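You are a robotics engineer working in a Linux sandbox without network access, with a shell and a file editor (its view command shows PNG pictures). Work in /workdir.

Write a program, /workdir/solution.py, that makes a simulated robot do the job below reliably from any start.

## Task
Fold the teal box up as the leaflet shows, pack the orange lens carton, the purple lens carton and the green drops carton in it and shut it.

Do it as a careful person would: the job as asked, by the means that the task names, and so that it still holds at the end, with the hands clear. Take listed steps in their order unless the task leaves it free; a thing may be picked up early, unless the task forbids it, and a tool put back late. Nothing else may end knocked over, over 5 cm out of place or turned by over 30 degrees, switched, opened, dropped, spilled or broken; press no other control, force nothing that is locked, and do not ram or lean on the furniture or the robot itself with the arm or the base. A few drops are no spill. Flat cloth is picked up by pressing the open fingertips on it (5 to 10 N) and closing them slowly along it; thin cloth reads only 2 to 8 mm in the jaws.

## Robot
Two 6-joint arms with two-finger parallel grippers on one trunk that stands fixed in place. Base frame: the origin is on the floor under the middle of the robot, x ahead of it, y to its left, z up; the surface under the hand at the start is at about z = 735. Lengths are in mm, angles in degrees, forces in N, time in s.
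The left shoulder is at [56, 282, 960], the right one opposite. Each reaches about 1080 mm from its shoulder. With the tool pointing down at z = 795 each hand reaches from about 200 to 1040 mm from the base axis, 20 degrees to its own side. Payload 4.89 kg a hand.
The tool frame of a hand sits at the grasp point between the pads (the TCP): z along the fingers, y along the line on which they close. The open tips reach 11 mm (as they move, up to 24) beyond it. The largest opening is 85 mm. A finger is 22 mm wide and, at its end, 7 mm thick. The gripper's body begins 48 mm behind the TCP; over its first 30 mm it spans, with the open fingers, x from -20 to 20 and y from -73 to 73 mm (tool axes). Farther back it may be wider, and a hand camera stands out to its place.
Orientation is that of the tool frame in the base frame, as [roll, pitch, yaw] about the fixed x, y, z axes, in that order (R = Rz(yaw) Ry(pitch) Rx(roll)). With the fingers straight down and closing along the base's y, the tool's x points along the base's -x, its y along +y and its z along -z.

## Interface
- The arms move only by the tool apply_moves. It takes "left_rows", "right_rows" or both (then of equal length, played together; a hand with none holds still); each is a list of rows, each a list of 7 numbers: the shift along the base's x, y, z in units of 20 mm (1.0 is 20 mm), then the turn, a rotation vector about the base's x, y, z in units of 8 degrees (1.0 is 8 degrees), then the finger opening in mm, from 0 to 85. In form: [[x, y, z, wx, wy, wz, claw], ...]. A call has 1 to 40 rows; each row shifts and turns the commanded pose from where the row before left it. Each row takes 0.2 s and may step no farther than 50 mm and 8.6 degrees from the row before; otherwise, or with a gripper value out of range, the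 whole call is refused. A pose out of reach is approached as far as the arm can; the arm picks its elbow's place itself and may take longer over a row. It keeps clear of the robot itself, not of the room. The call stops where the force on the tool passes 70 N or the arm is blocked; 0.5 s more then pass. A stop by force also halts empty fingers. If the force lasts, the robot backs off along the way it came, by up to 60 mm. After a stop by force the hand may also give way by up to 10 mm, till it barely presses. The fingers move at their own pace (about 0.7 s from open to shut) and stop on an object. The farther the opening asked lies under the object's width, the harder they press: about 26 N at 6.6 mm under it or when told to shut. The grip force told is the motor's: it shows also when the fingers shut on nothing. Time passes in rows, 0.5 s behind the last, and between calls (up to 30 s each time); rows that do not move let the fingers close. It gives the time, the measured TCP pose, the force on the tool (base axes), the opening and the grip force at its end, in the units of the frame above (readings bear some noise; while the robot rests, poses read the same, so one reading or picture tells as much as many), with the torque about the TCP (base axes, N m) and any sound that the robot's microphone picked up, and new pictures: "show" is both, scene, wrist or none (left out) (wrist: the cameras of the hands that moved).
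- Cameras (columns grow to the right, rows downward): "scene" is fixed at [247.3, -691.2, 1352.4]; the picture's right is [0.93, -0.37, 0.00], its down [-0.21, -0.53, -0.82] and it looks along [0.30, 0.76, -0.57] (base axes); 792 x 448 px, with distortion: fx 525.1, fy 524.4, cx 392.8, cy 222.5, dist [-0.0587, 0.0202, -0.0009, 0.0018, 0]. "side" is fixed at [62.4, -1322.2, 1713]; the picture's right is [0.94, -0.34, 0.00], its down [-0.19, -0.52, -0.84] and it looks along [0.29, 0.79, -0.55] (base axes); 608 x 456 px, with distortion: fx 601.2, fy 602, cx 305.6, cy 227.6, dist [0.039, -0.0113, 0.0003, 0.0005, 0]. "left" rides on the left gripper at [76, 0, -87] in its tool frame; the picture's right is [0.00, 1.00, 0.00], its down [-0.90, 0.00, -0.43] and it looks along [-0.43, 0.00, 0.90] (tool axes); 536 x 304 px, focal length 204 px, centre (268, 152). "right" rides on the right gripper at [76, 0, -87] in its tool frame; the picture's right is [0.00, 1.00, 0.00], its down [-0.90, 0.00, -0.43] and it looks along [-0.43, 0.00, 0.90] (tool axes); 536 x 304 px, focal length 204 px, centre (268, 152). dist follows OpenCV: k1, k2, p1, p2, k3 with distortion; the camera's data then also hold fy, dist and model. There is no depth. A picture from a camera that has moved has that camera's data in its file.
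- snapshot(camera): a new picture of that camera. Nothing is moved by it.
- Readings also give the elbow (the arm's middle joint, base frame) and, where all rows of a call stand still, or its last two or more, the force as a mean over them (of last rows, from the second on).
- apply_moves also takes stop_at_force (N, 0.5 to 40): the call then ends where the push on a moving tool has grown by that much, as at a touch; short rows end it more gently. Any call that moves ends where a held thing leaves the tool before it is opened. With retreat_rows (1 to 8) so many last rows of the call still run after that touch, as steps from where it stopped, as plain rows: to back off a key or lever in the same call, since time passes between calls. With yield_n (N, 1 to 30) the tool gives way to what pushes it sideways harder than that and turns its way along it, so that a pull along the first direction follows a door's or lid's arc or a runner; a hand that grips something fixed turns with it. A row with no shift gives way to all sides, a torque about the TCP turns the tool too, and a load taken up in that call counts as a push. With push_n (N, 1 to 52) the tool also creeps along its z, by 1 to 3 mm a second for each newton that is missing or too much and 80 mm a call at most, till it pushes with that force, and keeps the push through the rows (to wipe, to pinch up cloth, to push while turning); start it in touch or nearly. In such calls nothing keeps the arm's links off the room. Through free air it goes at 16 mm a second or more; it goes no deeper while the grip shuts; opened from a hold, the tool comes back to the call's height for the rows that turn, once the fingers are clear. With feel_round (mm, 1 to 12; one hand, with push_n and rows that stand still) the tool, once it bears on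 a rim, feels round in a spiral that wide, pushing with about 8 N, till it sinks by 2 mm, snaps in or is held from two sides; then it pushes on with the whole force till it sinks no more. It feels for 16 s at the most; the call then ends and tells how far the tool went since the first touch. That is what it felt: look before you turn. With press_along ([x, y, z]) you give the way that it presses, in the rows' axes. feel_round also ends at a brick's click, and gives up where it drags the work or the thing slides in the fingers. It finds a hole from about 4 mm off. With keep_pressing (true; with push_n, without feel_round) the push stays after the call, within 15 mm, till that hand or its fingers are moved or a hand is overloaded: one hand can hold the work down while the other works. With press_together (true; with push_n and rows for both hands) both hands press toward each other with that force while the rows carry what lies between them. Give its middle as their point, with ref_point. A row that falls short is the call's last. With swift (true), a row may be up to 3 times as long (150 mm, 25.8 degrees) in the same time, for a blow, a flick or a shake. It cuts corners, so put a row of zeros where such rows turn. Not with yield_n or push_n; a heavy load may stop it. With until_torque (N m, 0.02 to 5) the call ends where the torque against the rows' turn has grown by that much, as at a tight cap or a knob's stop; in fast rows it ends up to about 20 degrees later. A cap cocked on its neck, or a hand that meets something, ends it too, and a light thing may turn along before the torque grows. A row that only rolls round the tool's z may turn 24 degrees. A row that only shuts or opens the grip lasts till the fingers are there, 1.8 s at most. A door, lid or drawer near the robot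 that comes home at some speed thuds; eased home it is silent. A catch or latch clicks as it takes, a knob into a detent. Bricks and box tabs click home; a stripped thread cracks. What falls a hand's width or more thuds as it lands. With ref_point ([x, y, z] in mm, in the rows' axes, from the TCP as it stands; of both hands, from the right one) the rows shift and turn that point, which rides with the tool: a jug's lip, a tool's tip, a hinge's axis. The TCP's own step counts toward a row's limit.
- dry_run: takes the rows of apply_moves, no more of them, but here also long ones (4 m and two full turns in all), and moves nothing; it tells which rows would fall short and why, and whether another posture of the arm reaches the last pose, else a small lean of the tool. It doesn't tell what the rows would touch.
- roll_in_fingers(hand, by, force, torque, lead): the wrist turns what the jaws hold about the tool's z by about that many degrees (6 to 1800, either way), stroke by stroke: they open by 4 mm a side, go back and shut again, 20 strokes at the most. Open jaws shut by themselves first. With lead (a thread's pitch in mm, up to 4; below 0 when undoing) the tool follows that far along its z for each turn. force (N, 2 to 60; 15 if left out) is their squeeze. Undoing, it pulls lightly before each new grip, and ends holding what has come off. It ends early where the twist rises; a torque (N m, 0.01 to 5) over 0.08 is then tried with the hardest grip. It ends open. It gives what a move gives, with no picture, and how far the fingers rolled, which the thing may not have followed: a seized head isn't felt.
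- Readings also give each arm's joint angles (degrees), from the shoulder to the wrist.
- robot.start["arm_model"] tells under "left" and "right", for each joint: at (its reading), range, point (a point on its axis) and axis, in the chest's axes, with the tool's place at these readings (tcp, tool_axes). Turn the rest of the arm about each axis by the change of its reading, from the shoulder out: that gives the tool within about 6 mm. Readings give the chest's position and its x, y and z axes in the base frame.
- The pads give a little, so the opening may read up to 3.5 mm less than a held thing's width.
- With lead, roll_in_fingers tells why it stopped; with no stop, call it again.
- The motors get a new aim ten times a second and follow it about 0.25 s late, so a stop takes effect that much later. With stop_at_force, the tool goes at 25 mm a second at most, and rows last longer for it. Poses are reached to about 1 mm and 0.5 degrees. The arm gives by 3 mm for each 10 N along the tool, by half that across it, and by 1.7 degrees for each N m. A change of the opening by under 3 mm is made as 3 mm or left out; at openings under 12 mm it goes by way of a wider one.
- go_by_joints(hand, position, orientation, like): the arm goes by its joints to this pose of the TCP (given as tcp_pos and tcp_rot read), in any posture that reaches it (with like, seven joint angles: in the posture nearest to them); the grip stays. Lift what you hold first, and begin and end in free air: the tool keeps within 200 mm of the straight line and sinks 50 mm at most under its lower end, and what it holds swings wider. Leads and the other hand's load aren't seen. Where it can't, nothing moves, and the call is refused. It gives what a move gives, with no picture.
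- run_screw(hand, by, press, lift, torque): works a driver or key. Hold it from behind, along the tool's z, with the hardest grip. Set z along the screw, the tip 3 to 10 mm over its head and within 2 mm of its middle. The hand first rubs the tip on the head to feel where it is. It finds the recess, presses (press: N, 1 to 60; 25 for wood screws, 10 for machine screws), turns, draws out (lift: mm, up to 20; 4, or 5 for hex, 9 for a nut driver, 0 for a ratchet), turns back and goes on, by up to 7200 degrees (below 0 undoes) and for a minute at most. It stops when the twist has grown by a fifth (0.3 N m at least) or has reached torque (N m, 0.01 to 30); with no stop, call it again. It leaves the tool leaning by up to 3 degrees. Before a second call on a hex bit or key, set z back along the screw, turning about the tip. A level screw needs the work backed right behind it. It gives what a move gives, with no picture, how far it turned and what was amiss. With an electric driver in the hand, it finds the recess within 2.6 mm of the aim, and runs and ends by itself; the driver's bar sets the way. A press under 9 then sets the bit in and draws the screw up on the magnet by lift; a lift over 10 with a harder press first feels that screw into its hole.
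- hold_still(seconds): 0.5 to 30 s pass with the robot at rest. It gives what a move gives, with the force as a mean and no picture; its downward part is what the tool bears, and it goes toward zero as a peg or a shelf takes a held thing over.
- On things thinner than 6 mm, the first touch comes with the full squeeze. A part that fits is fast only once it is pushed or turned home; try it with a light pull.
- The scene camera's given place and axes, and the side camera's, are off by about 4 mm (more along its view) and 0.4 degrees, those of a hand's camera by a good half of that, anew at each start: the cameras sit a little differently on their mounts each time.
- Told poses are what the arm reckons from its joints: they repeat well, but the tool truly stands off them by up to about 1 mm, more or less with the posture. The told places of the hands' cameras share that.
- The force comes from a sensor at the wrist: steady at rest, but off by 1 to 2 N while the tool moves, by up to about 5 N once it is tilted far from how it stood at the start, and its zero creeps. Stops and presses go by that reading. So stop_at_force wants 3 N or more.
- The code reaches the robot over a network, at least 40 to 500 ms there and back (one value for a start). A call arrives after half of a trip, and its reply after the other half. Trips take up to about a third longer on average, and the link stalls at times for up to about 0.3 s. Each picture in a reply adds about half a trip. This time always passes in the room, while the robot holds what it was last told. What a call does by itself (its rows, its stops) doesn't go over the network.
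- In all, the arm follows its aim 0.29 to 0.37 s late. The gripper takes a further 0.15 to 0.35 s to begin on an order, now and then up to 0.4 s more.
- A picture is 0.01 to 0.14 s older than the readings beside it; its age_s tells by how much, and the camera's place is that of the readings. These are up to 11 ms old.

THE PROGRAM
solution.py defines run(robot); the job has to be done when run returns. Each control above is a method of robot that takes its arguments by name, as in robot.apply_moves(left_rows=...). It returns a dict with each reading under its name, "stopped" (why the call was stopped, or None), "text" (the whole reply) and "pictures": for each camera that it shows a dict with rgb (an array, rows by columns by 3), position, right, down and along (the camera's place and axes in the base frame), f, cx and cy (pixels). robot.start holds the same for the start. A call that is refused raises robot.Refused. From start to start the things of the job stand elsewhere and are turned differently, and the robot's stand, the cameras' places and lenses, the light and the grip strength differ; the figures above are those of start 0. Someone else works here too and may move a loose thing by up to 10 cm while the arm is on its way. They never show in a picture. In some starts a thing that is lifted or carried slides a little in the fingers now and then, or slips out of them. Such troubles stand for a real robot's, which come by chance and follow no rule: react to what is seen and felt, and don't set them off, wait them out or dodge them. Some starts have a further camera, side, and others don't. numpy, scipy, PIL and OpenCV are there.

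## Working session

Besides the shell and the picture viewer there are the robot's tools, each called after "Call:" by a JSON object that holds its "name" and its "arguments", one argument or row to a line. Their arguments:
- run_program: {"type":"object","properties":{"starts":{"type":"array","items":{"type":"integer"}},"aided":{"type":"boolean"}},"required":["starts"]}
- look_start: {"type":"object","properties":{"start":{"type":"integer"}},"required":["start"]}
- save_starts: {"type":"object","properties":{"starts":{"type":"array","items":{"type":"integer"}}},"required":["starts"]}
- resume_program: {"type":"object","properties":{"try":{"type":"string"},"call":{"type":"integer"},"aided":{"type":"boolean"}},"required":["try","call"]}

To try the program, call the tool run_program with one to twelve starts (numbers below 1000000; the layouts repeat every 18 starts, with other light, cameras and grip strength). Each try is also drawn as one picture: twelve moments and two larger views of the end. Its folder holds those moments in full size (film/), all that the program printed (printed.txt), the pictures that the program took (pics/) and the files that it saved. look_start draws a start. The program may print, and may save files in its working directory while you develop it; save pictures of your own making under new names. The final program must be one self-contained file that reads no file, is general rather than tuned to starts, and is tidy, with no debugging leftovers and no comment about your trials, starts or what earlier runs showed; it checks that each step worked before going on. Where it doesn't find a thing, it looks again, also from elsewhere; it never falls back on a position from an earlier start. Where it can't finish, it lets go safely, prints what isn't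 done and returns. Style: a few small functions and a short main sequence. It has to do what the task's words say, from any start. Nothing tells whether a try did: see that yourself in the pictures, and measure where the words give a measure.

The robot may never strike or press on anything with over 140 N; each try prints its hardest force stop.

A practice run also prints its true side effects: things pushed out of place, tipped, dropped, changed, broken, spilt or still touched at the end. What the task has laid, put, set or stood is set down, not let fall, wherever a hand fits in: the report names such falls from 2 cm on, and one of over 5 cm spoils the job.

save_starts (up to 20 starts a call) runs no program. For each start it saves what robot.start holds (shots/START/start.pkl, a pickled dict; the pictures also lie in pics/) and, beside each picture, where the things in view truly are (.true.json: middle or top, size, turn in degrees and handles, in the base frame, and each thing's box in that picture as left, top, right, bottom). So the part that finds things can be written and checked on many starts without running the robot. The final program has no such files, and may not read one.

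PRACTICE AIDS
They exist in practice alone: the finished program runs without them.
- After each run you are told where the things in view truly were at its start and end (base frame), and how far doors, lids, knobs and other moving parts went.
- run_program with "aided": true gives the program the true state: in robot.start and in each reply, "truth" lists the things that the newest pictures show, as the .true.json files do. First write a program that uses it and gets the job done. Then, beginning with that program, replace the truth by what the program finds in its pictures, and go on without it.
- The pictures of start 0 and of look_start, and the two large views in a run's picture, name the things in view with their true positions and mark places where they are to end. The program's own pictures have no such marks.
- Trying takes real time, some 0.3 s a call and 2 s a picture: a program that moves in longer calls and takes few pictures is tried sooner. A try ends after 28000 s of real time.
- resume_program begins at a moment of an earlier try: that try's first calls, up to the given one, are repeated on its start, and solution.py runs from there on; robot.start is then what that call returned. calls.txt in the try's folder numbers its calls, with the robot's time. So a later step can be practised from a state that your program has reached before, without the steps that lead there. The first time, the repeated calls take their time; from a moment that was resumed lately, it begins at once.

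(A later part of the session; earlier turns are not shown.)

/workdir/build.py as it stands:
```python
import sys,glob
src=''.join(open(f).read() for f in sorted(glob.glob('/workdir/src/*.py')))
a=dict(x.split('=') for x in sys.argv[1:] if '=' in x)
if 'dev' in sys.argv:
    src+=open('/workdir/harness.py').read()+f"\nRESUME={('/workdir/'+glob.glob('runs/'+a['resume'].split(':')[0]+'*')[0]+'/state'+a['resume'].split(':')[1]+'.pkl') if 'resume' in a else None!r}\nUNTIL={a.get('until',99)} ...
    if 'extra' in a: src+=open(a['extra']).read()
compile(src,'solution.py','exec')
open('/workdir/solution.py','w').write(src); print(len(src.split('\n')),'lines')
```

```bash
cd /workdir && cat src/e_find.py; cat harness.py; cat mock.py; cat lg.sh
```

```text
# ---------------------------------------------------------------- finding and arranging things

def survey(rig):
    """Look the table over from high up with both hands, for the box and the cartons."""
    views = []
    for hand in rig.hands.values():
        hand.lift_off()
    rig.move({hand: [hand.shifted(max(0, TABLE + 365 - hand.aim.place[2]) * Z)] for hand in rig.hands.values()})
    for x, y, tilt in ((380, 0.6, 10), (600, 0.6, 0), (480, 1.0, 10), (700, 0.4, 10)):
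        rig.move({hand: [eye(BASE, at(x, y * ARM_BASE[name][1], 450), -U, tilt)] * 3
                  for name, hand in rig.hands.items()})
        views += [hand.look() for hand in rig.hands.values()]
        if len(views) > 2 and recognise(rig, views):
            return views
    raise Failed("the box and the cartons were not all found")


def recognise(rig, views):
    """Update the poses of the box and the cartons from these views. Returns whether all were found."""
    box, quality = None, 0
    if rig.box is not None:
        box, _, _, quality = fit_box(views, rig.angles, rig.box)
    if quality < 0.6:
        box, quality = max((box, quality), search_box(views, rig.angles), key=lambda found: found[1])
    if quality < 0.35:
        return False
    rig.box = box
    for carton, last in rig.cartons.items():
        pose, match = best_sighting(views, carton)
        if match > (0.35 if carton in rig.astray else 0.65):
            rig.cartons[carton] = pose
        elif last is None or carton in rig.astray or not in_tray(rig, last):
            return False
    return True


def in_tray(rig, pose):
    return bool((abs(relative(pose, rig.box)[:2]) < 77).all())


def locate(rig, hand, v, *hinges):
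    """Look at the box from above one end and update its pose, and perhaps some hinges' angles."""
    view, angles = hand.look(eye(rig.box, at(0, v, 250), np.sign(v) * V)), {**dict.fromkeys(hinges, 0), **rig.angles}
    if hinges:
        shapes = [{**angles, hinges[0]: angle} for angle in range(0, 121, 10)]
        angles = max(shapes, key=lambda shape: coverage(view, shape, rig.box))
    box, angles, _, quality = fit_box([view], angles, rig.box, hinges)
    if quality < 0.5:
        raise Failed("the box was not where it had been seen")
    rig.box, rig.angles = box, angles


def tell_state(rig, hand, side, distance, states):
    """Look at the box from one side, and take the likeliest of these sets of hinge angles."""
    view = hand.look(eye(rig.box, distance * side + 250 * Z, side))
    fits = [fit_box([view], {**rig.angles, **state}, rig.box) for state in states]
    rig.box, rig.angles, _, _ = max(fits, key=lambda fit: coverage(view, fit[1], fit[0]) + 3000 * fit[3])


def calibrate(rig, hand, other):
    """Find how a hand's camera truly sits, from three views of the flat box."""
    other.rest()
    views = [hand.look(eye(rig.box, point + 250 * Z, camera)) for point, camera in
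             ((270 * V, V), (30 * V + 110 * rig.near, rig.near), (-180 * V, -V))]
    box, _, mount, quality = fit_box(views, rig.angles, rig.box, calibrate=True)
    if quality < 0.7:
        raise Failed("the box was not where it had been seen")
    rig.box, hand.mount = box, mount


def drag(rig):
    """Slide the flat box to the workplace, caged between two finger pads in opposite notches of its outline."""
    def pad(hand, pose, side, slack, z):
        point, out = (at(82.5, -147), at(0.71, -0.71)) if hand is rig.front else (at(-103, 149), at(-0.92, 0.38))
        point, out = point * [side, 1, 1], out * [side, 1, 1]
        camera = np.cross(out, Z) * np.sign(np.cross(out, Z) @ rig.near)
        return tips(pose, point + slack * out + z * Z, lean(out, 5, camera), 54, out)

    start, way = rig.box, np.r_[rig.workplace[:2] - rig.box[:2], wrap(rig.workplace[2] - rig.box[2])]
    hands, paths = (rig.front, rig.back), {}
    side = min((1, -1), key=lambda side: sum(strain(hand.name, pad(hand, pose, side, 0, 0).place)
                                             for pose in (start, start + way) for hand in hands))
    shares = np.r_[0, 0, np.linspace(0, 1, 2 + int(np.linalg.norm(way * [1, 1, 3]) / 8)), 1, 1]
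    for hand in hands:
        hand.rest()
    for hand in hands:
        hand.travel(pad(hand, start, side, 14, 7))
        z = max(hand.touch(pad(hand, start, side, 14, -5), 3, 1) - 5.5, -0.8)
        hand.move([pad(hand, start, side, 0, z)], step=4)
        paths[hand] = [pad(hand, start + share * way, side, 0, z) for share in shares]
    rig.move(paths, stop_at_force=30)
    rig.move({hand: [hand.shifted(z * Z, 66) for z in (0, 0, 0, 0, 40)] for hand in hands})
    rig.box = start + way


def by_reach(rig, *poses):
    """The two hands, the one that reaches these poses better first."""
    return sorted((rig.front, rig.back), key=lambda hand: strain(hand.name, np.array(poses)).sum())


def free_hand(rig, *poses):
    """The hand that reaches these poses best; the other one gets out of its way."""
    hand, idle = by_reach(rig, *poses)
    idle.rest()
    return hand


def parking(rig, hand, carton):
    """A free place for a carton, out of the box's way."""
    pose, others = rig.cartons[carton], [other for key, other in rig.cartons.items() if key != carton]
    return choose_parking(rig.room, trail(rig.box, rig.workplace), hand.name, pose, others, rig.workplace)


def close_on(hand, grip, width):
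    """Come down to a grip and close the fingers. Returns whether they hold something of that width."""
    hand.move([grip._replace(place=grip.place + 30 * Z)] * 3)
    if hand.touch(grip, 5, 10) < 4:
        if abs(hand.grip(width - 4) - width) < 4 and hand.read("grasp_force") > 5:
            return True
        hand.grip(grip.opening)
    return False


def pick(rig, carton, goal):
    """Take a carton by its long sides with a hand that also reaches the goal, and return that hand."""
    for _ in range(7):
        if carton in rig.astray:
            retrieve(rig, carton)
        pose, width = rig.cartons[carton], carton.size[1]
        ends = [end for end in (U, -U) if end[0] * cos(pose[2]) < 0.3]
        axes = tool(-Z, max(ends, key=lambda end: rig.room_for([placed(80 * end, pose)])))
        hand = free_hand(rig, pose, goal)
        seen, match = find_carton(hand.look(rig.above(tips(pose, at(0, 0, 110), axes, 85), 30)), carton)
        if match < 0.55:
            survey(rig)
            continue
        rig.cartons[carton] = seen = np.r_[seen[:2], pose[2] + wrap(seen[2] - pose[2], 180)]
        if not close_to(seen, pose, 25, 25):
            continue
        grip = tips(seen, at(0, 0, GRIP_HEIGHT), axes, width)._replace(opening=width + 18)
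        if clearance(rig, carton, grip) < 0:
            rig.astray.add(carton)
            continue
        try:
            if close_on(hand, grip, width):
                return hand
        except OutOfReach:
            outward = seen[:2] - ARM_BASE[hand.name]
            draw(rig, hand, seen, outward * (MID_REACH - np.linalg.norm(outward)))
    rig.astray.add(carton)
    raise Failed(f"the {carton.name} could not be gripped")


def carry(rig, hand, carton, goal, bottom=0.0):
    """Carry the held carton, low over whatever is on the way, and set it down."""
    width, top = carton.size[1], 75 if bottom else 35
    axes = tool(-Z, -np.sign(cos(goal[2] + 10 * np.sign(ARM_BASE[hand.name][1]))) * U)
    rig.astray.add(carton)
    rig.cartons[carton] = goal
    hand.travel(tips(goal, at(0, 0, top), axes, width - 4), clearance=18)
    held, match = find_carton(hand.look(), carton, top - GRIP_HEIGHT)
    if hand.read("grasp_force") > 5:
        slid = relative(held, goal)[0] if match > 0.55 and abs(relative(held, goal)[1]) < 8 else 0
        hand.move([tips(goal, at(-slid, 0, top), axes, width - 4)])
        if hand.touch(tips(goal, at(-slid, 0, bottom + GRIP_HEIGHT - 1), axes, width - 4), 4, 5) > 25 and bottom:
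            carry(rig, hand, carton, parking(rig, hand, carton))
            raise Failed(f"the {carton.name} did not go in")
    if hand.read("grasp_force") < 5:
        raise Failed(f"the {carton.name} slipped")
    hand.grip(width + 5)
    hand.move([hand.shifted(70 * Z)], step=15)
    rig.astray.remove(carton)


def clearance(rig, carton, grip):
    """By how much a hand that comes down to grip a carton misses the box and the other cartons."""
    others = [rim(placed(block(other)[4:], pose), 5)[0] for other, pose in rig.cartons.items() if other != carton]
    x, y, z = ((np.concatenate([rig.rims(5), *others]) - grip.place) @ grip.axes).T
    behind = finger_length(grip.opening) - z
    return np.max([abs(x) - np.interp(behind, (30, 46), (11, 20)), -10 * behind,
                   abs(y) - grip.opening / 2 - np.interp(behind, (30, 46), (8, 31))], 0).min()


def choose_grip(rig, carton, middle, axes):
    """The best grip from above on a carton that lies any way, and the carton's width in that grip."""
    options = []
    for k, shift in product((1, 2), range(-30, 31, 10)):
        across, width = axes[:, k], carton.size[k]
        point = middle + shift * axes[:, 0] - TABLE * Z
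        if abs(across[2]) < 0.75 and (shift == 0 or abs(axes[2, 0]) < 0.8):
            camera = np.cross(across, Z)
            hold = tool(np.cross(across, camera) / np.linalg.norm(camera), -np.sign(camera[0]) * camera)
            depth = min(6, point[2] - 4 - abs(across[2]) * (width / 2 + 12))
            grip = tips(BASE, point + depth * hold[:, 2], hold, width)._replace(opening=width + 10)
            cost = 20 * abs(across[2]) + 0.1 * abs(shift) - min(clearance(rig, carton, grip), 6)
            options.append((cost, grip, width))
    return min(options, key=lambda option: option[0])[1:]


def set_aside(rig, hand, carton, grip, width, on_end):
    """Grip a carton as it lies and lay it on a free place, leaning over if it stands on an edge or an end."""
    try:
        hand.travel(rig.above(grip._replace(place=grip.place - 60 * grip.axes[:, 2]), 30))
        hand.move([grip._replace(place=grip.place - 40 * grip.axes[:, 2])])
        hand.touch(grip, 5, 5)
    except OutOfReach:
        return False
    hand.grip(width - 6)
    if hand.read("grasp_force") < 5:
        hand.grip(grip.opening)
        return False
    standing, goal = on_end or hand.read("opening") < 27, parking(rig, hand, carton)
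    out = np.sign(ARM_BASE[hand.name][1]) * U
    axes = lean(out, 45 * standing, -out if on_end else V)
    hand.move([hand.shifted(70 * Z)], step=15)
    hand.travel(tips(goal, at(0, 0, 70), axes, width - 6))
    hand.touch(tips(goal, at(0, 0, 14 if standing else 4), axes, width - 6), 12, 5)
    hand.grip(width + 12)
    hand.move([hand.shifted(-70 * hand.aim.axes[:, 2])], step=15)
    rig.cartons[carton] = goal
    return True


def draw(rig, hand, place, way):
    """Set shut fingertips on a carton that can't be gripped where it is, and draw it over the table."""
    way = at(*way[:2]) / np.hypot(*way[:2])
    axes = lean(way, 20, -U)
    hand.travel(rig.above(tips(BASE, at(*place[:2], 100), axes), 30))
    hand.touch(tips(BASE, at(*place[:2], 8), axes), 4, 5)
    hand.move([hand.aim] * 4 + [hand.shifted(45 * way)] * 3, step=2.5, push_n=6, press_along=[0, 0, -1])


def push_inward(rig, hand, middle, across):
    """Straddle the wall that keeps the fingers from a carton in the box, and push the carton off it."""
    heading = turn(Z, rig.box[2])
    point, across = (middle - placed(0 * U, rig.box)) @ heading, across @ heading
    out = max((U, -U, V, -V), key=lambda way: (way @ point) * abs(way @ across))
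    along = rig.near if out[1] else -V

    def pad(reach, z):
        return rig.tips(reach * out + np.clip(point @ along, -45, 45) * along + z * Z, tool(-Z, along), 52, -out)

    hand.travel(pad(69, 75))
    hand.move([pad(69, 49), pad(75.5, 49)], step=6)
    hand.touch(pad(75.5, 10), 4, 5)
    hand.touch(hand.shifted(heading @ (-30 * out + 2 * Z)), 8, 4)
    hand.move([hand.shifted(heading @ (4 * out + z * Z)) for z in (0, 70)], step=15)


def inspect(rig, hand, carton):
    """A carton's middle and axes, however it lies, from three close looks where there is room for the hand."""
    pose, spots = rig.cartons[carton], ((-25, -60), (20, 0), (-25, 60))
    choices = [[eye(BASE, at(pose[0] + x + back, pose[1] + y + aside, 220), -U, 15) for x, y in spots]
               for back, aside in product((0, -60), (0, -50, 50))]
    eyes = max(choices, key=lambda eyes: min(100, rig.room_for([spot.place for spot in eyes])))
    return find_tilted([hand.look(rig.above(spot, 55)) for spot in eyes], carton, pose)


def retrieve(rig, carton):
    """Bring a carton that is astray to lie flat on a free part of the table."""
    for _ in range(6):
        hand = free_hand(rig, rig.cartons[carton])
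        middle, axes = inspect(rig, hand, carton)
        rig.cartons[carton] = pose = np.r_[middle[:2], np.degrees(np.arctan2(axes[1, 0], axes[0, 0]))]
        gap = clearance(rig, carton, tips(pose, at(0, 0, GRIP_HEIGHT), tool(-Z, U), carton.size[1] + 18))
        if abs(axes[2, 2]) > 0.95 and middle[2] < TABLE + 18 and gap > 5 and not in_tray(rig, pose):
            rig.astray.remove(carton)
            return
        grip, width = choose_grip(rig, carton, middle, axes)
        if clearance(rig, carton, grip) < -8 or not set_aside(rig, hand, carton, grip, width, abs(axes[2, 0]) > 0.85):
            if in_tray(rig, pose):
                push_inward(rig, hand, middle, grip.axes[:, 1])
            else:
                draw(rig, hand, middle, middle - rig.box)
        rig.back.rest()
        locate(rig, rig.front, -130)
    rig.astray.remove(carton)
    raise Failed(f"the {carton.name} could not be laid flat")


def arrange(rig):
    """Move the cartons out of the way and the box, while it is flat, to the workplace."""
    for _ in range(8):
        if any(angle > 20 for angle in rig.angles.values()):
            rig.workplace = rig.box
        clear = trail(rig.box, rig.workplace)
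        blocking = [carton for carton, pose in rig.cartons.items()
                    if room_at(clear, placed(block(carton), pose)[None]).min() < 20]
        if not blocking and close_to(rig.box, rig.workplace, 15, 4):
            return
        for carton in blocking:
            goal = parking(rig, by_reach(rig, rig.cartons[carton])[0], carton)
            carry(rig, pick(rig, carton, goal), carton, goal)
        if not blocking:
            drag(rig)
        survey(rig)
    raise Failed("there is no room to fold the box")


def make_room(rig):
    """Find everything, choose where to fold and lay the box there."""
    views = survey(rig)
    things = [placed(block(carton, 12)[4:], pose) for carton, pose in rig.cartons.items()]
    rig.room = room_map(views, things + list(outlines(rig.angles, rig.box).values()))
    rig.workplace = choose_workplace(rig.room, rig.box)
    rig.front, rig.back = (rig.hands[name] for name in roles(rig.workplace[2]))
    rig.near = -np.sign(cos(rig.workplace[2])) * U
    arrange(rig)
    calibrate(rig, rig.back, rig.front)
    calibrate(rig, rig.front, rig.back)


# ================================================================ DEV HARNESS
import pickle, sys, time, traceback
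np.set_printoptions(suppress=True, precision=1, linewidth=200)
WATCH = (); LIMIT = 1700
_LOG = open('log.txt', 'w')
def log(*a): _LOG.write(' '.join(map(str, a)) + '\n'); _LOG.flush()
_NAMES = {'right side': ('side', 1), 'left side': ('side', -1), 'front wall': 'front', 'wall top': 'top', 'inner wall': 'inner',
          'back wall': 'back', 'lid': 'lid', 'lid flap': 'flap', 'right lid wing': ('wing', 1), 'left lid wing': ('wing', -1)}
_PIV = {'right side': (76.5, 0), 'left side': (-76.5, 0), 'back wall': (0, 81), 'front wall': (0, -82)}
class _Spy:
    def __init__(s, robot, n=0):
        s._r = robot; s.start = robot.start; s.Refused = robot.Refused; s.n = n; s.rig = None; s.T = {}; s.pics = []
    def _who(s):
        f = sys._getframe(2); out = []
        while f and f.f_code.co_name not in ('attempt', 'run'):
            if f.f_code.co_name not in ('move', '<listcomp>', 'spy', 'wait'): out.append(f'{f.f_code.co_name}:{f.f_lineno}')
            f = f.f_back
        return '<'.join([o.split(':')[0] for o in out[:1] if len(out) > 1 and o.split(':')[0] in ('travel', 'touch', 'grip', 'press', 'lift_off', 'look')] + [o for o in out if o.split(':')[0] not in ('travel', 'touch', 'grip', 'press', 'lift_off', 'look')][:1])
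    def _hand(s, r, h):
        box = s.rig.box if s.rig.box is not None else BASE
        R = Rotation.from_euler('xyz', r[h + '_tcp_rot'], degrees=True).as_matrix(); B = turn(Z, box[2])
        p = np.array(r[h + '_tcp_pos']) + R[:, 2] * finger_length(r[h + '_opening'])
        return f"{h[0]}{(p - [*box[:2], TABLE]) @ B} F{np.array(r[h + '_wrist_force']) @ B} g{r[h + '_opening']:.1f}{'/%.0f' % r[h + '_grasp_force'] if r[h + '_grasp_force'] > 3 else ''} e{np.linalg.norm(np.array(r[h + '_tcp_pos']) - s.rig.hands[h].aim.place):.1f}"
    def truth(s, r):
        T = {t['name'].replace('teal box ', ''): t for t in r.get('truth', [])}; s.T = T
        if not T: return ''
        ab = lambda n: ''.join(w[0] for w in n.split()).upper() if n != 'lid' else 'LID'
        b = T.get('teal box')
        return (f"{b['centre']} {b['yaw']} " if b else '') + ' '.join(f"{ab(n)}={t['now']:.0f}" for n, t in sorted(T.items()) if 'now' in t and abs(t['now']) > 1.5) + ' ' + ' '.join(f"{n[0]}{[round(x) for x in t['centre']]}{t['yaw']:.0f}{'^%d' % t['tilt'] if t.get('tilt') else ''}" for n, t in T.items() if 'carton' in n and 'goal' not in n)
    def apply_moves(s, **k):
        who = s._who(); watch = who.split('<')[0].split(':')[0] in WATCH or (who.split('<')[0] in ('touch', 'press') and who.split('<')[-1].split(':')[0] in WATCH)
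        if watch: k['show'] = 'scene'
        r = s._r.apply_moves(**k); s.n += 1
        if r['t'] > LIMIT: raise RuntimeError('time limit')
        extra = [l[:150] for l in r['text'].split('\n') if l and not l.startswith(('left_', 'right_', 'chest', 't:', 'left joints', 'right joints', 'stops so far', 'stopped')) and 'picture' not in l]
        why = r['stopped'] or ''
        why = 'TOUCH' if 'as was asked' in why else 'LEFT' if 'held thing left' in why else why[:200]
        log(s.n, f"t{r['t']:.0f}", who, ' | '.join(s._hand(r, h) for h in ('left', 'right') if h + '_rows' in k), why, *extra)
        if watch: log('          >', s.truth(r))
        return r
    def hold_still(s, **k):
        r = s._r.hold_still(**k); s.n += 1; log(s.n, 'wait', ' | '.join(s._hand(r, h) for h in ('left', 'right'))); return r
    def snapshot(s, **k):
        r = s._r.snapshot(**k); s.n += 1; log(s.n, 'SNAP', k['camera'], s.truth(r)); return r
def _spy(name, show):
    f = globals()[name]
    def spy(*a, **k):
        t = time.process_time(); out = f(*a, **k); log('     ', name, show(out, a, k), f'{time.process_time() - t:.1f}s'); return out
    globals()[name] = spy
_spy('fit_box', lambda o, a, k: f"{o[0]} q{o[3]:.2f} " + ' '.join(f'{n}={o[1][n]:.1f}' for n in (a[3] if len(a) > 3 else ())) + (f' mount {o[2]}' if k.get('calibrate') else ''))
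_spy('choose_workplace', lambda o, a, k: o)
_spy('find_tilted', lambda o, a, k: f'{o[0]} yaw {np.degrees(np.arctan2(o[1][1,0],o[1][0,0])):.0f} tilt {np.degrees(np.arccos(o[1][2,2])):.0f} pitch {np.degrees(np.arcsin(o[1][2,0])):.0f}')
_spy('choose_grip', lambda o, a, k: f'{o[0].place} fingers {100*o[0].axes[:,2]} w{o[1]} clear {clearance(a[0],a[1],o[0]):.1f}')
_spy('still_to_pack', lambda o, a, k: [c.name[0] for c in o])
_spy('choose_parking', lambda o, a, k: o)
_fc = find_carton
def find_carton(view, carton, *a, **k):
    o = _fc(view, carton, *a, **k)
    if view.place[2] < TABLE + 400 and o[0] is not None: log('      carton', carton.name[0], o[0], f'{o[1]:.2f}')
    return o
_KEEP = ('box', 'workplace', 'room', 'near', 'angles')
def _save(rig, number):
    S = {k: getattr(rig, k) for k in _KEEP}
    S.update(cartons={c.name: p for c, p in rig.cartons.items()}, roles=rig.front and (rig.front.name, rig.back.name), number=number,
             hands={n: (h.mount, h.pressing, tuple(h.aim)) for n, h in rig.hands.items()})
    pickle.dump(S, open(f'state{rig.robot.n}.pkl', 'wb'))
def _load(rig, path):
    S = pickle.load(open(path, 'rb'))
    for k in _KEEP: setattr(rig, k, S[k])
    rig.cartons = {c: S['cartons'][c.name] for c in CARTONS if c.name in S['cartons']}
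    if S['roles']: rig.front, rig.back = (rig.hands[n] for n in S['roles'])
    for n, (m, p, a) in S['hands'].items(): rig.hands[n].mount, rig.hands[n].pressing, rig.hands[n].aim = m, p, Pose(*a)
    return S['number']
def run(robot):
    spy = _Spy(robot, int(RESUME.split('state')[-1][:-4]) if RESUME else 0); rig = spy.rig = Rig(spy)
    globals()['print'] = lambda *a: (log('###', *a), sys.stdout.write(' '.join(map(str, a))[:160] + '\n'))
    first = _load(rig, RESUME) if RESUME else 0
    try:
        for number, step in enumerate(STEPS):
            if first <= number < UNTIL:
                _save(rig, number); log('=====', number, step[0], 'state', spy.n)
                if not attempt(rig, *step): print('Not done:', step[0]); return
        _save(rig, min(UNTIL, len(STEPS))); log('===== end', spy.n)
        if UNTIL >= len(STEPS): spy.snapshot(camera='scene'); print('done')
    except Exception:
        log(traceback.format_exc()); print('EXCEPTION', traceback.format_exc()[-150:])
"""Kinematic stand-in that only serves to catch Python errors."""
import sys,os,runpy,numpy as np,cv2
from scipy.spatial.transform import Rotation as Rot
os.makedirs('/tmp/mock',exist_ok=True); os.chdir('/tmp/mock')
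G={'__name__':'sol'}; exec(compile(open('/workdir/solution.py').read(),'solution.py','exec'),G)
if 'RESUME' in G: G['RESUME']=None; G['UNTIL']=99
class Fake:
    class Refused(Exception): pass
    def __init__(s,box):
        R=G['tool'](-G['Z'],G['U']*-1.0)
        s.P={'left':[np.array([561,271,980.]),R,85.],'right':[np.array([707,-315,1002.]),R,85.]};s.t=0;s.f={'left':0,'right':0}
        s.box=np.array(box,float);s.ang={};s.c={c:np.array(p,float) for c,p in zip(G['CARTONS'],[(567,-116,-111),(559,-322,42),(389,-286,-69)])}
        s.b={c:0 for c in s.c};s.start=s.reply();s.maxrow=0
    def reply(s,why=None):
        r={'t':s.t,'stopped':why,'text':'','pictures':{}}
        for h,(p,R,g) in s.P.items(): r.update({h+'_tcp_pos':list(p),h+'_tcp_rot':list(Rot.from_matrix(R).as_euler('xyz',degrees=True)),h+'_opening':g,h+'_wrist_force':[0,0,0],h+'_moment':[0,0,0],h+'_grasp_force':s.f[h]})
        return r
    def frames(s):
        f=sys._getframe();d={}
        while f: d.setdefault(f.f_code.co_name,f.f_locals);f=f.f_back
        return d
    def apply_moves(s,**k):
        F=s.frames();why=None;n=0
        for h in s.P:
            rows=k.get(h+'_rows',[]);assert len(rows)<=40;n=max(n,len(rows))
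            for r in rows:
                r=np.array(r);assert np.linalg.norm(r[:3])*20<=50 and np.linalg.norm(r[3:6])*8<=8.6 and 0<=r[6]<=85,r
                s.P[h]=[s.P[h][0]+r[:3]*20,Rot.from_rotvec(r[3:6]*8,degrees=True).as_matrix()@s.P[h][1],r[6]]
            if rows:
                if 'stop_at_force' in k and ('pin' in F or 'lift_edge' in F or 'drag' in F): s.P[h][0]=s.P[h][0]+[0,0,6];why='in row 1 as much as was asked'
                if ('swing_ear' in F or 'raise_back' in F) and s.P[h][2]==0: s.P[h][2]=2.7
                held=('pick' in F or 'carry' in F) and s.P[h][2]<(F.get('pick') or F['carry'])['carton'].size[1]
                s.f[h]=20*held
                if held: s.P[h][2]+=3
                if 'carry' in F and held: c=F['carry']['carton'];s.c[c]=F['carry']['goal'].copy();s.b[c]=max(F['carry']['bottom'],s.P[h][0][2]-735-27)
        if 'drag' in F: s.box=F['drag']['rig'].workplace+[2,1,.5]
        if 'fold_over' in F: s.ang[F['fold_over']['name']]=57 if F['fold_over']['name']=='flap' else 93
        if 'swing_ear' in F: s.ang['ear',F['swing_ear']['s'],F['swing_ear']['e']]=89
        if 'lift_front' in F and 'lift_edge' in F: s.ang['front']=38
        if 'roll_front' in F: s.ang.update(front=90,top=90,inner=90)
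        if 'raise_back' in F and 'start' in F['raise_back'] and 'secure' not in F: s.ang['back']=40
        if 'put_in' in F and 'end' in F['put_in']: c=F['put_in']['carton'];s.c[c][:2]=G['placed'](np.array([c.slot,c.entry[1],0.]),s.box)[:2]
        if 'shut' in F and 'gaps' in F['shut']: s.ang.update(back=89,lid=91,flap=88)
        s.t+=.2*n+.8;return s.reply(why)
    def hold_still(s,seconds): s.t+=seconds;return s.reply()
    def snapshot(s,camera):
        if camera=='scene': return s.reply()
        p,R,_=s.P[camera];pic=dict(position=p+R@[76,0,-87],right=R@[0,1,0],down=R@[-.903,0,-.43],along=R@[-.43,0,.903],f=204.,cx=268.,cy=152.)
        A=np.array([pic['right'],pic['down'],pic['along']]);im=np.full((304*3,536*3,3),170,np.uint8)
        def fill(P,col):
            l=(P-pic['position'])@A.T;px=(204*l[:,:2]/np.maximum(l[:,2:],10)+[268,152])*3-.5
            cv2.fillConvexPoly(im,cv2.convexHull(np.rint(px).astype(np.int32)),col) if len(P)==8 and col!=(30,110,104) else cv2.fillPoly(im,[np.rint(px).astype(np.int32)],col)
        for c in G['outlines'](s.ang,s.box).values(): fill(c,(30,110,104))
        if s.ang.get('lid',0)<50:
            for (c,q),col in zip(s.c.items(),[(40,130,55),(220,110,40),(110,60,170)]): fill(G['placed'](G['block'](c)+[0,0,s.b[c]],q),col)
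        pic['rgb']=cv2.resize(im,(536,304),interpolation=cv2.INTER_AREA);r=s.reply();r['pictures']={camera:pic};s.t+=.5;return r
f=Fake((452,145,20));G['run'](f);print('t',f.t)
sed -E 's/head pan.*//; s/ (FW|IW|L[BFS][E]|R[BFS][E]|[LR]S|WT)=[-0-9]+//g; s/ [opg]\[[-0-9, ]+\][-0-9^]+//g' runs/$1*/log.txt | cut -c1-${2:-150}
```

```bash
cd /workdir && python3 build.py && python3 mock.py && python3 build.py dev
```

```text
1339 lines
Could not raise the back wall: it sprang back to -0 degrees
Could not raise the back wall: it sprang back to -1 degrees
Could not raise the back wall: it sprang back to -0 degrees
Could not raise the back wall: it sprang back to -1 degrees
Could not raise the back wall: it sprang back to -0 degrees
Not done: raise the back wall, fold one wing of the lid, fold the other wing of the lid, fold the lid's flap, pack the cartons, shut the lid, take the hands away
t 772.5000000000002
1430 lines
```

Call:
{"name": "run_program", "arguments": {
  "starts": [17,3,4,8,13,2],
  "aided": true
}}

```text
start 17: the program ran to its end; ended at 1256 s after 410 calls; force stops 0; side effects: none; picture: runs/063_start17/film.png
truly, at the start (base frame, mm): teal box middle [743.0, 220.0, 736.0], turned -174.0 degrees; orange lens carton middle [625.0, -198.0, 744.0], turned 32.0 degrees; teal box inside top [743.0, 218.0, 738.0], turned -174.0 degrees; purple lens carton middle [807.0, -258.0, 744.0], turned -165.0 degrees; green drops carton middle [599.0, -75.0, 744.0], turned -170.0 degrees; teal box right side middle [641.0, 209.0, 736.0], turned to -0.0 degrees (shut 90.0, open 0.0); teal box right back ear middle [652.0, 102.0, 736.0], turned to 0.0 degrees (shut 90.0, open 0.0); teal box right front ear middle [629.0, 316.0,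 736.0], turned to -0.0 degrees (shut 90.0, open 0.0); teal box lid flap middle [776.0, -88.0, 736.0], turned to 0.0 degrees (shut 90.0, open 0.0); teal box back wall middle [755.0, 112.0, 736.0], turned to -0.0 degrees (shut 90.0, open 0.0); teal box right lid wing middle [674.0, -3.0, 736.0], turned to 0.0 degrees (shut 90.0, open 0.0); teal box front wall middle [732.0, 328.0, 736.0], turned to -0.0 degrees (shut 90.0, open 0.0); teal box wall top middle [729.0, 358.0, 736.0], turned to -0.0 degrees (shut 90.0, open 0.0); teal box inner wall middle [726.0, 387.0, 736.0], turned to -0.0 degrees (shut 90.0, open 0.0); teal box lid middle [765.0, 10.0, 736.0], turned to 0.0 degrees (shut 90.0, open 0.0); teal box left side middle [846.0, 231.0, 736.0], turned to -0.0 degrees (shut 90.0, open 0.0)
truly, at the end (base frame, mm): teal box middle [706.0, 72.0, 736.0], turned -179.0 degrees; orange lens carton middle [661.0, 90.0, 747.0], turned 90.0 degrees; teal box inside top [706.0, 71.0, 738.0], turned -179.0 degrees; purple lens carton middle [723.0, 90.0, 747.0], turned -90.0 degrees; green drops carton middle [706.0, 20.0, 747.0], turned -179.0 degrees; teal box wall top middle [705.0, 151.0, 789.0], turned to 93.0 degrees (shut 90.0, open 0.0); teal box right front ear middle [657.0, 150.0, 763.0], turned to 89.6 degrees (shut 90.0, open 0.0); teal box front wall middle [705.0, 154.0, 763.0], turned to 89.5 degrees (shut 90.0, open 0.0); teal box lid flap middle [705.0, 142.0, 766.0], turned to 86.8 degrees (shut 90.0, open 0.0); teal box inner wall middle [705.0, 147.0, 763.0], turned to 86.2 degrees (shut 90.0, open 0.0); teal box right lid wing middle [636.0, 67.0, 768.0], turned to 93.8 degrees (shut 90.0, open 0.0); teal box right side middle [629.0, 71.0,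 763.0], turned to 89.6 degrees (shut 90.0, open 0.0); teal box lid middle [706.0, 65.0, 789.0], turned to 93.0 degrees (shut 90.0, open 0.0); teal box left lid wing middle [777.0, 69.0, 768.0], turned to 93.8 degrees (shut 90.0, open 0.0); teal box right back ear middle [660.0, -7.0, 763.0], turned to 89.5 degrees (shut 90.0, open 0.0); teal box left side middle [783.0, 73.0, 763.0], turned to 89.6 degrees (shut 90.0, open 0.0)
truly, parts that move: teal box right side turns from 90 (shut) to 0 (open) degrees: -0 at the start, -0 to 143.7 on the way, 89.6 at the end; teal box right back ear turns from 90 (shut) to 0 (open) degrees: 0 at the start, -20.3 to 151 on the way, 89.5 at the end; teal box right front ear turns from 90 (shut) to 0 (open) degrees: -0 at the start, -20.3 to 150.4 on the way, 89.6 at the end; teal box lid flap turns from 90 (shut) to 0 (open) degrees: 0 at the start, -10.1 to 103.9 on the way, 86.8 at the end; teal box back wall turns from 90 (shut) to 0 (open) degrees: -0 at the start, -1.5 to 90.5 on the way, 87.7 at the end; teal box right lid wing turns from 90 (shut) to 0 (open) degrees: 0 at the start, 0 to 160.1 on the way, 93.8 at the end; teal box front wall turns from 90 (shut) to 0 (open) degrees: -0 at the start, -0 to 90.6 on the way, 89.5 at the end; teal box wall top turns from 90 (shut) to 0 (open) degrees: -0 at the start, -0 to 95 on the way, 93 at the end
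Could not pack the cartons: the green drops carton slipped
done

start 3: the program ran to its end; ended at 1204 s after 365 calls; force stops 0; side effects: none; picture: runs/063_start3/film.png
truly, at the start (base frame, mm): teal box middle [398.0, 132.0, 736.0], turned -25.0 degrees; orange lens carton middle [508.0, -350.0, 744.0], turned -9.0 degrees; teal box inside top [398.0, 133.0, 738.0], turned -25.0 degrees; purple lens carton middle [551.0, -198.0, 744.0], turned -6.0 degrees; green drops carton middle [312.0, -253.0, 744.0], turned -93.0 degrees; box leaflet middle [754.0, 122.0, 868.0], turned -86.0 degrees; teal box right side middle [491.0, 89.0, 736.0], turned to -0.0 degrees (shut 90.0, open 0.0); teal box right back ear middle [536.0, 186.0, 736.0], turned to 0.0 degrees (shut 90.0, open 0.0); teal box right front ear middle [447.0, -9.0, 736.0], turned to -0.0 degrees (shut 90.0, open 0.0); teal box back wall middle [443.0, 230.0, 736.0], turned to -0.0 degrees (shut 90.0, open 0.0); teal box right lid wing middle [571.0, 288.0, 736.0], turned to 0.0 degrees (shut 90.0, open 0.0); teal box front wall middle [353.0, 33.0, 736.0], turned to -0.0 degrees (shut 90.0, open 0.0); teal box lid middle [485.0, 324.0, 736.0], turned to 0.0 degrees (shut 90.0, open 0.0); teal box wall top middle [340.0, 6.0, 736.0], turned to -0.0 degrees (shut 90.0, open 0.0); teal box inner wall middle [328.0, -21.0, 736.0], turned to -0.0 degrees (shut 90.0, open 0.0); teal box left side middle [304.0, 174.0, 736.0], turned to -0.0 degrees (shut 90.0, open 0.0)
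truly, at the end (base frame, mm): teal box middle [419.0, -29.0, 736.0], turned 0.0 degrees; orange lens carton middle [462.0, -47.0, 747.0], turned 88.0 degrees; teal box inside top [419.0, -27.0, 738.0], turned 0.0 degrees; purple lens carton middle [402.0, -47.0, 747.0], turned 90.0 degrees; green drops carton middle [417.0, 25.0, 747.0], turned 179.0 degrees; box leaflet middle [754.0, 122.0, 868.0], turned -86.0 degrees; teal box wall top middle [418.0, -107.0, 789.0], turned to 92.2 degrees (shut 90.0, open 0.0); teal box right front ear middle [465.0, -108.0, 763.0], turned to 89.6 degrees (shut 90.0, open 0.0); teal box front wall middle [418.0, -111.0, 763.0], turned to 89.5 degrees (shut 90.0, open 0.0); teal box lid flap middle [418.0, -99.0, 767.0], turned to 87.0 degrees (shut 90.0, open 0.0); teal box inner wall middle [418.0, -104.0, 763.0], turned to 87.0 degrees (shut 90.0, open 0.0); teal box right back ear middle [466.0, 49.0, 763.0], turned to 89.5 degrees (shut 90.0, open 0.0); teal box right lid wing middle [489.0, -25.0, 769.0], turned to 94.3 degrees (shut 90.0, open 0.0); teal box right side middle [495.0, -29.0, 763.0], turned to 89.5 degrees (shut 90.0, open 0.0); teal box left front ear middle [371.0, -107.0, 763.0], turned to 89.6 degrees (shut 90.0, open 0.0); teal box back wall middle [419.0, 54.0, 763.0], turned to 87.7 degrees (shut 90.0, open 0.0)
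truly, parts that move: teal box right side turns from 90 (shut) to 0 (open) degrees: -0 at the start, -0 to 146.4 on the way, 89.5 at the end; teal box right back ear turns from 90 (shut) to 0 (open) degrees: 0 at the start, -27.8 to 150.3 on the way, 89.5 at the end; teal box right front ear turns from 90 (shut) to 0 (open) degrees: -0 at the start, -27.8 to 151.3 on the way, 89.6 at the end; teal box back wall turns from 90 (shut) to 0 (open) degrees: -0 at the start, -1.8 to 90.5 on the way, 87.7 at the end; teal box right lid wing turns from 90 (shut) to 0 (open) degrees: 0 at the start, 0 to 160.7 on the way, 94.3 at the end; teal box front wall turns from 90 (shut) to 0 (open) degrees: -0 at the start, -0 to 90.5 on the way, 89.5 at the end; teal box lid turns from 90 (shut) to 0 (open) degrees: 0 at the start, -1.1 to 92.7 on the way, 92.7 at the end; teal box wall top turns from 90 (shut) to 0 (open) degrees: -0 at the start, -0 to 95 on the way, 92.2 at the end
done

start 4: the program ran to its end; ended at 1635 s after 518 calls; force stops 0; side effects: none; picture: runs/063_start4/film.png
truly, at the start (base frame, mm): teal box middle [470.0, 240.0, 736.0], turned 13.0 degrees; orange lens carton middle [420.0, -185.0, 744.0], turned -81.0 degrees; teal box inside top [470.0, 242.0, 738.0], turned 13.0 degrees; purple lens carton middle [516.0, -77.0, 744.0], turned 136.0 degrees; green drops carton middle [313.0, -8.0, 744.0], turned -5.0 degrees; teal box right back ear middle [546.0, 368.0, 736.0], turned to 0.0 degrees (shut 90.0, open 0.0); teal box right lid wing middle [510.0, 470.0, 736.0], turned to 0.0 degrees (shut 90.0, open 0.0); teal box back wall middle [445.0, 345.0, 736.0], turned to -0.0 degrees (shut 90.0, open 0.0); teal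 box lid middle [421.0, 445.0, 736.0], turned to 0.0 degrees (shut 90.0, open 0.0); teal box inner wall middle [510.0, 77.0, 736.0], turned to -0.0 degrees (shut 90.0, open 0.0); teal box right side middle [571.0, 264.0, 736.0], turned to -0.0 degrees (shut 90.0, open 0.0); box leaflet middle [758.0, 276.0, 868.0], turned -80.0 degrees; teal box wall top middle [503.0, 106.0, 736.0], turned to -0.0 degrees (shut 90.0, open 0.0); teal box left back ear middle [345.0, 320.0, 736.0], turned to 0.0 degrees (shut 90.0, open 0.0); teal box left lid wing middle [331.0, 427.0, 736.0], turned to 0.0 degrees (shut 90.0, open 0.0); teal box lid flap middle [398.0, 541.0, 736.0], turned to 0.0 degrees (shut 90.0, open 0.0)
truly, at the end (base frame, mm): teal box middle [453.0, -100.0, 736.0], turned 2.0 degrees; orange lens carton middle [497.0, -118.0, 747.0], turned -89.0 degrees; teal box inside top [453.0, -99.0, 738.0], turned 2.0 degrees; purple lens carton middle [437.0, -119.0, 747.0], turned 91.0 degrees; green drops carton middle [452.0, -47.0, 747.0], turned 1.0 degrees; teal box wall top middle [455.0, -179.0, 789.0], turned to 93.1 degrees (shut 90.0, open 0.0); teal box lid flap middle [455.0, -169.0, 799.0], turned to 92.8 degrees (shut 90.0, open 0.0); teal box front wall middle [455.0, -182.0, 763.0], turned to 89.5 degrees (shut 90.0, open 0.0); teal box left front ear middle [408.0, -180.0, 763.0], turned to 89.6 degrees (shut 90.0, open 0.0); teal box inner wall middle [455.0, -175.0, 763.0], turned to 86.1 degrees (shut 90.0, open 0.0); teal box right front ear middle [502.0, -178.0, 763.0], turned to 89.6 degrees (shut 90.0, open 0.0); box leaflet middle [758.0, 276.0, 868.0], turned -80.0 degrees
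truly, parts that move: teal box right back ear turns from 90 (shut) to 0 (open) degrees: 0 at the start, -20.6 to 150.7 on the way, 89.4 at the end; teal box right lid wing turns from 90 (shut) to 0 (open) degrees: 0 at the start, 0 to 162 on the way, 96.2 at the end; teal box back wall turns from 90 (shut) to 0 (open) degrees: -0 at the start, -1.4 to 90.5 on the way, 86.7 at the end; teal box lid turns from 90 (shut) to 0 (open) degrees: 0 at the start, -0.9 to 81.9 on the way, 81.7 at the end; teal box inner wall turns from 90 (shut) to 0 (open) degrees: -0 at the start, -0 to 124.7 on the way, 86.1 at the end; teal box right side turns from 90 (shut) to 0 (open) degrees: -0 at the start, -0 to 143.9 on the way, 89.6 at the end; teal box wall top turns from 90 (shut) to 0 (open) degrees: -0 at the start, -0.1 to 95 on the way, 93.1 at the end; teal box left back ear turns from 90 (shut) to 0 (open) degrees: 0 at the start, -23.5 to 150.6 on the way, 89.4 at the end
Could not shut the lid: it is still ajar
Could not shut the lid: it is still ajar
Could not shut the lid: it is still ajar
Could not shut the lid: it is still ajar
Could not shut the lid: the box was not where it had been seen
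Not done: shut the lid

start 8: the program ran to its end; ended at 1470 s after 488 calls; force stops 0; side effects: none; picture: runs/063_start8/film.png
truly, at the start (base frame, mm): teal box middle [421.0, 273.0, 736.0], turned 11.0 degrees; orange lens carton middle [353.0, 0.0, 744.0], turned -80.0 degrees; teal box inside top [420.0, 274.0, 738.0], turned 11.0 degrees; purple lens carton middle [476.0, -10.0, 744.0], turned -34.0 degrees; green drops carton middle [481.0, -116.0, 744.0], turned 47.0 degrees; box leaflet middle [756.0, 395.0, 868.0], turned -80.0 degrees; teal box right back ear middle [501.0, 398.0, 736.0], turned to 0.0 degrees (shut 90.0, open 0.0); teal box right lid wing middle [469.0, 501.0, 736.0], turned to 0.0 degrees (shut 90.0, open 0.0); teal box right side middle [522.0, 293.0, 736.0], turned to -0.0 degrees (shut 90.0, open 0.0); teal box back wall middle [399.0, 379.0, 736.0], turned to -0.0 degrees (shut 90.0, open 0.0); teal box lid middle [379.0, 480.0, 736.0], turned to 0.0 degrees (shut 90.0, open 0.0); teal box inner wall middle [454.0, 108.0, 736.0], turned to -0.0 degrees (shut 90.0, open 0.0); teal box wall top middle [448.0, 137.0, 736.0], turned to -0.0 degrees (shut 90.0, open 0.0); teal box lid flap middle [360.0, 576.0, 736.0], turned to 0.0 degrees (shut 90.0, open 0.0); teal box right front ear middle [543.0, 187.0, 736.0], turned to -0.0 degrees (shut 90.0, open 0.0); teal box front wall middle [442.0, 167.0, 736.0], turned to -0.0 degrees (shut 90.0, open 0.0)
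truly, at the end (base frame, mm): teal box middle [449.0, -15.0, 736.0], turned 2.0 degrees; orange lens carton middle [495.0, -31.0, 747.0], turned -88.0 degrees; teal box inside top [449.0, -14.0, 738.0], turned 2.0 degrees; purple lens carton middle [434.0, -33.0, 747.0], turned 92.0 degrees; green drops carton middle [447.0, 39.0, 747.0], turned 2.0 degrees; box leaflet middle [756.0, 395.0, 868.0], turned -80.0 degrees
truly, parts that move: teal box right back ear turns from 90 (shut) to 0 (open) degrees: 0 at the start, -21.8 to 150.6 on the way, 89.4 at the end; teal box right lid wing turns from 90 (shut) to 0 (open) degrees: 0 at the start, 0 to 160.4 on the way, 95.6 at the end; teal box right side turns from 90 (shut) to 0 (open) degrees: -0 at the start, -0 to 144.2 on the way, 89.4 at the end; teal box back wall turns from 90 (shut) to 0 (open) degrees: -0 at the start, -1.5 to 90.5 on the way, 86.7 at the end; teal box lid turns from 90 (shut) to 0 (open) degrees: 0 at the start, -1.1 to 82.1 on the way, 81.8 at the end; teal box inner wall turns from 90 (shut) to 0 (open) degrees: -0 at the start, -0 to 124 on the way, 87.3 at the end; teal box wall top turns from 90 (shut) to 0 (open) degrees: -0 at the start, -0 to 94.4 on the way, 91.9 at the end; teal box lid flap turns from 90 (shut) to 0 (open) degrees: 0 at the start, -10.2 to 103.1 on the way, 92.8 at the end
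Could not shut the lid: it is still ajar
Could not shut the lid: it is still ajar
Could not shut the lid: it is still ajar
Could not shut the lid: it is still ajar
Could not shut the lid: the box was not where it had been seen
Not done: shut the lid

start 13: the program ran to its end; ended at 1433 s after 468 calls; force stops 0; side effects: none; picture: runs/063_start13/film.png
truly, at the start (base frame, mm): teal box middle [522.0, 128.0, 736.0], turned 15.0 degrees; orange lens carton middle [679.0, -192.0, 744.0], turned 64.0 degrees; teal box inside top [522.0, 129.0, 738.0], turned 15.0 degrees; purple lens carton middle [514.0, -176.0, 744.0], turned 150.0 degrees; green drops carton middle [320.0, -105.0, 744.0], turned 120.0 degrees; teal box right side middle [622.0, 155.0, 736.0], turned to -0.0 degrees (shut 90.0, open 0.0); teal box back wall middle [494.0, 232.0, 736.0], turned to -0.0 degrees (shut 90.0, open 0.0); teal box right back ear middle [594.0, 258.0, 736.0], turned to 0.0 degrees (shut 90.0, open 0.0); teal box left side middle [423.0, 101.0, 736.0], turned to -0.0 degrees (shut 90.0, open 0.0); teal box front wall middle [550.0, 23.0, 736.0], turned to -0.0 degrees (shut 90.0, open 0.0); teal box right front ear middle [650.0, 51.0, 736.0], turned to -0.0 degrees (shut 90.0, open 0.0); teal box left back ear middle [395.0, 205.0, 736.0], turned to 0.0 degrees (shut 90.0, open 0.0); teal box wall top middle [558.0, -6.0, 736.0], turned to -0.0 degrees (shut 90.0, open 0.0); teal box left front ear middle [451.0, -3.0, 736.0], turned to -0.0 degrees (shut 90.0, open 0.0); teal box inner wall middle [566.0, -34.0, 736.0], turned to -0.0 degrees (shut 90.0, open 0.0); teal box lid middle [468.0, 332.0, 736.0], turned to 0.0 degrees (shut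 90.0, open 0.0)
truly, at the end (base frame, mm): teal box middle [483.0, -26.0, 736.0], turned 1.0 degrees; orange lens carton middle [529.0, -44.0, 747.0], turned 90.0 degrees; teal box inside top [483.0, -25.0, 738.0], turned 1.0 degrees; purple lens carton middle [468.0, -45.0, 747.0], turned 91.0 degrees; green drops carton middle [481.0, 26.0, 747.0], turned -179.0 degrees
truly, parts that move: teal box right side turns from 90 (shut) to 0 (open) degrees: -0 at the start, -0 to 144.8 on the way, 89.5 at the end; teal box back wall turns from 90 (shut) to 0 (open) degrees: -0 at the start, -1.6 to 90.5 on the way, 86.6 at the end; teal box right back ear turns from 90 (shut) to 0 (open) degrees: 0 at the start, -23.3 to 150.8 on the way, 89.4 at the end; teal box left side turns from 90 (shut) to 0 (open) degrees: -0 at the start, -0 to 143.4 on the way, 89.5 at the end; teal box front wall turns from 90 (shut) to 0 (open) degrees: -0 at the start, -0.1 to 90.5 on the way, 89.5 at the end; teal box right front ear turns from 90 (shut) to 0 (open) degrees: -0 at the start, -23.3 to 151.1 on the way, 89.6 at the end; teal box left back ear turns from 90 (shut) to 0 (open) degrees: 0 at the start, -19.4 to 151.1 on the way, 89.4 at the end; teal box wall top turns from 90 (shut) to 0 (open) degrees: -0 at the start, -0.1 to 95 on the way, 92.3 at the end
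Could not shut the lid: it is still ajar
Could not shut the lid: the box was not where it had been seen
Could not shut the lid: the box was not where it had been seen
Could not shut the lid: it is still ajar
Could not shut the lid: it is still ajar
Not done: shut the lid

start 2: the program ran to its end; ended at 1054 s after 377 calls; force stops 0; side effects: none; picture: runs/063_start2/film.png
truly, at the start (base frame, mm): teal box middle [452.0, 145.0, 736.0], turned 1.0 degrees; orange lens carton middle [559.0, -322.0, 744.0], turned 42.0 degrees; teal box inside top [452.0, 146.0, 738.0], turned 1.0 degrees; purple lens carton middle [389.0, -286.0, 744.0], turned -69.0 degrees; green drops carton middle [567.0, -116.0, 744.0], turned -111.0 degrees; teal box right side middle [556.0, 146.0, 736.0], turned to -0.0 degrees (shut 90.0, open 0.0); teal box right back ear middle [554.0, 253.0, 736.0], turned to 0.0 degrees (shut 90.0, open 0.0); teal box back wall middle [451.0, 253.0, 736.0], turned to -0.0 degrees (shut 90.0, open 0.0); teal box right front ear middle [557.0, 38.0, 736.0], turned to -0.0 degrees (shut 90.0, open 0.0); teal box right lid wing middle [543.0, 360.0, 736.0], turned to 0.0 degrees (shut 90.0, open 0.0); box leaflet middle [813.0, 43.0, 868.0], turned -85.0 degrees; teal box front wall middle [454.0, 36.0, 736.0], turned to -0.0 degrees (shut 90.0, open 0.0); teal box lid middle [450.0, 356.0, 736.0], turned to 0.0 degrees (shut 90.0, open 0.0); teal box wall top middle [454.0, 6.0, 736.0], turned to -0.0 degrees (shut 90.0, open 0.0); teal box left side middle [349.0, 144.0, 736.0], turned to -0.0 degrees (shut 90.0, open 0.0); teal box left back ear middle [348.0, 251.0, 736.0], turned to 0.0 degrees (shut 90.0, open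 0.0)
truly, at the end (base frame, mm): teal box middle [468.0, -21.0, 736.0], turned 0.0 degrees; orange lens carton middle [511.0, -40.0, 747.0], turned 89.0 degrees; teal box inside top [468.0, -19.0, 738.0], turned 0.0 degrees; green drops carton middle [467.0, 32.0, 747.0], turned 0.0 degrees; teal box wall top middle [468.0, -99.0, 789.0], turned to 91.5 degrees (shut 90.0, open 0.0); teal box right front ear middle [515.0, -99.0, 763.0], turned to 89.6 degrees (shut 90.0, open 0.0); teal box front wall middle [468.0, -103.0, 763.0], turned to 89.5 degrees (shut 90.0, open 0.0); teal box inner wall middle [468.0, -96.0, 763.0], turned to 87.8 degrees (shut 90.0, open 0.0); teal box lid flap middle [468.0, -91.0, 766.0], turned to 86.8 degrees (shut 90.0, open 0.0); teal box right back ear middle [515.0, 58.0, 763.0], turned to 89.5 degrees (shut 90.0, open 0.0); teal box left front ear middle [421.0, -99.0, 763.0], turned to 89.6 degrees (shut 90.0, open 0.0); teal box back wall middle [467.0, 62.0, 763.0], turned to 87.7 degrees (shut 90.0, open 0.0); teal box right lid wing middle [538.0, -17.0, 768.0], turned to 93.9 degrees (shut 90.0, open 0.0); teal box right side middle [544.0, -21.0, 763.0], turned to 89.6 degrees (shut 90.0, open 0.0); teal box lid middle [468.0, -14.0, 789.0], turned to 92.9 degrees (shut 90.0, open 0.0); teal box left back ear middle [420.0, 57.0, 763.0], turned to 89.5 degrees (shut 90.0, open 0.0)
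truly, parts that move: teal box right side turns from 90 (shut) to 0 (open) degrees: -0 at the start, -0 to 145.2 on the way, 89.6 at the end; teal box right back ear turns from 90 (shut) to 0 (open) degrees: 0 at the start, -24.4 to 150.2 on the way, 89.5 at the end; teal box back wall turns from 90 (shut) to 0 (open) degrees: -0 at the start, -1 to 90.5 on the way, 87.7 at the end; teal box right front ear turns from 90 (shut) to 0 (open) degrees: -0 at the start, -24.4 to 151.1 on the way, 89.6 at the end; teal box right lid wing turns from 90 (shut) to 0 (open) degrees: 0 at the start, 0 to 160.5 on the way, 93.9 at the end; teal box front wall turns from 90 (shut) to 0 (open) degrees: -0 at the start, -0 to 90.5 on the way, 89.5 at the end; teal box lid turns from 90 (shut) to 0 (open) degrees: 0 at the start, -1.2 to 92.9 on the way, 92.9 at the end; teal box wall top turns from 90 (shut) to 0 (open) degrees: -0 at the start, -0 to 93.9 on the way, 91.5 at the end
done
```

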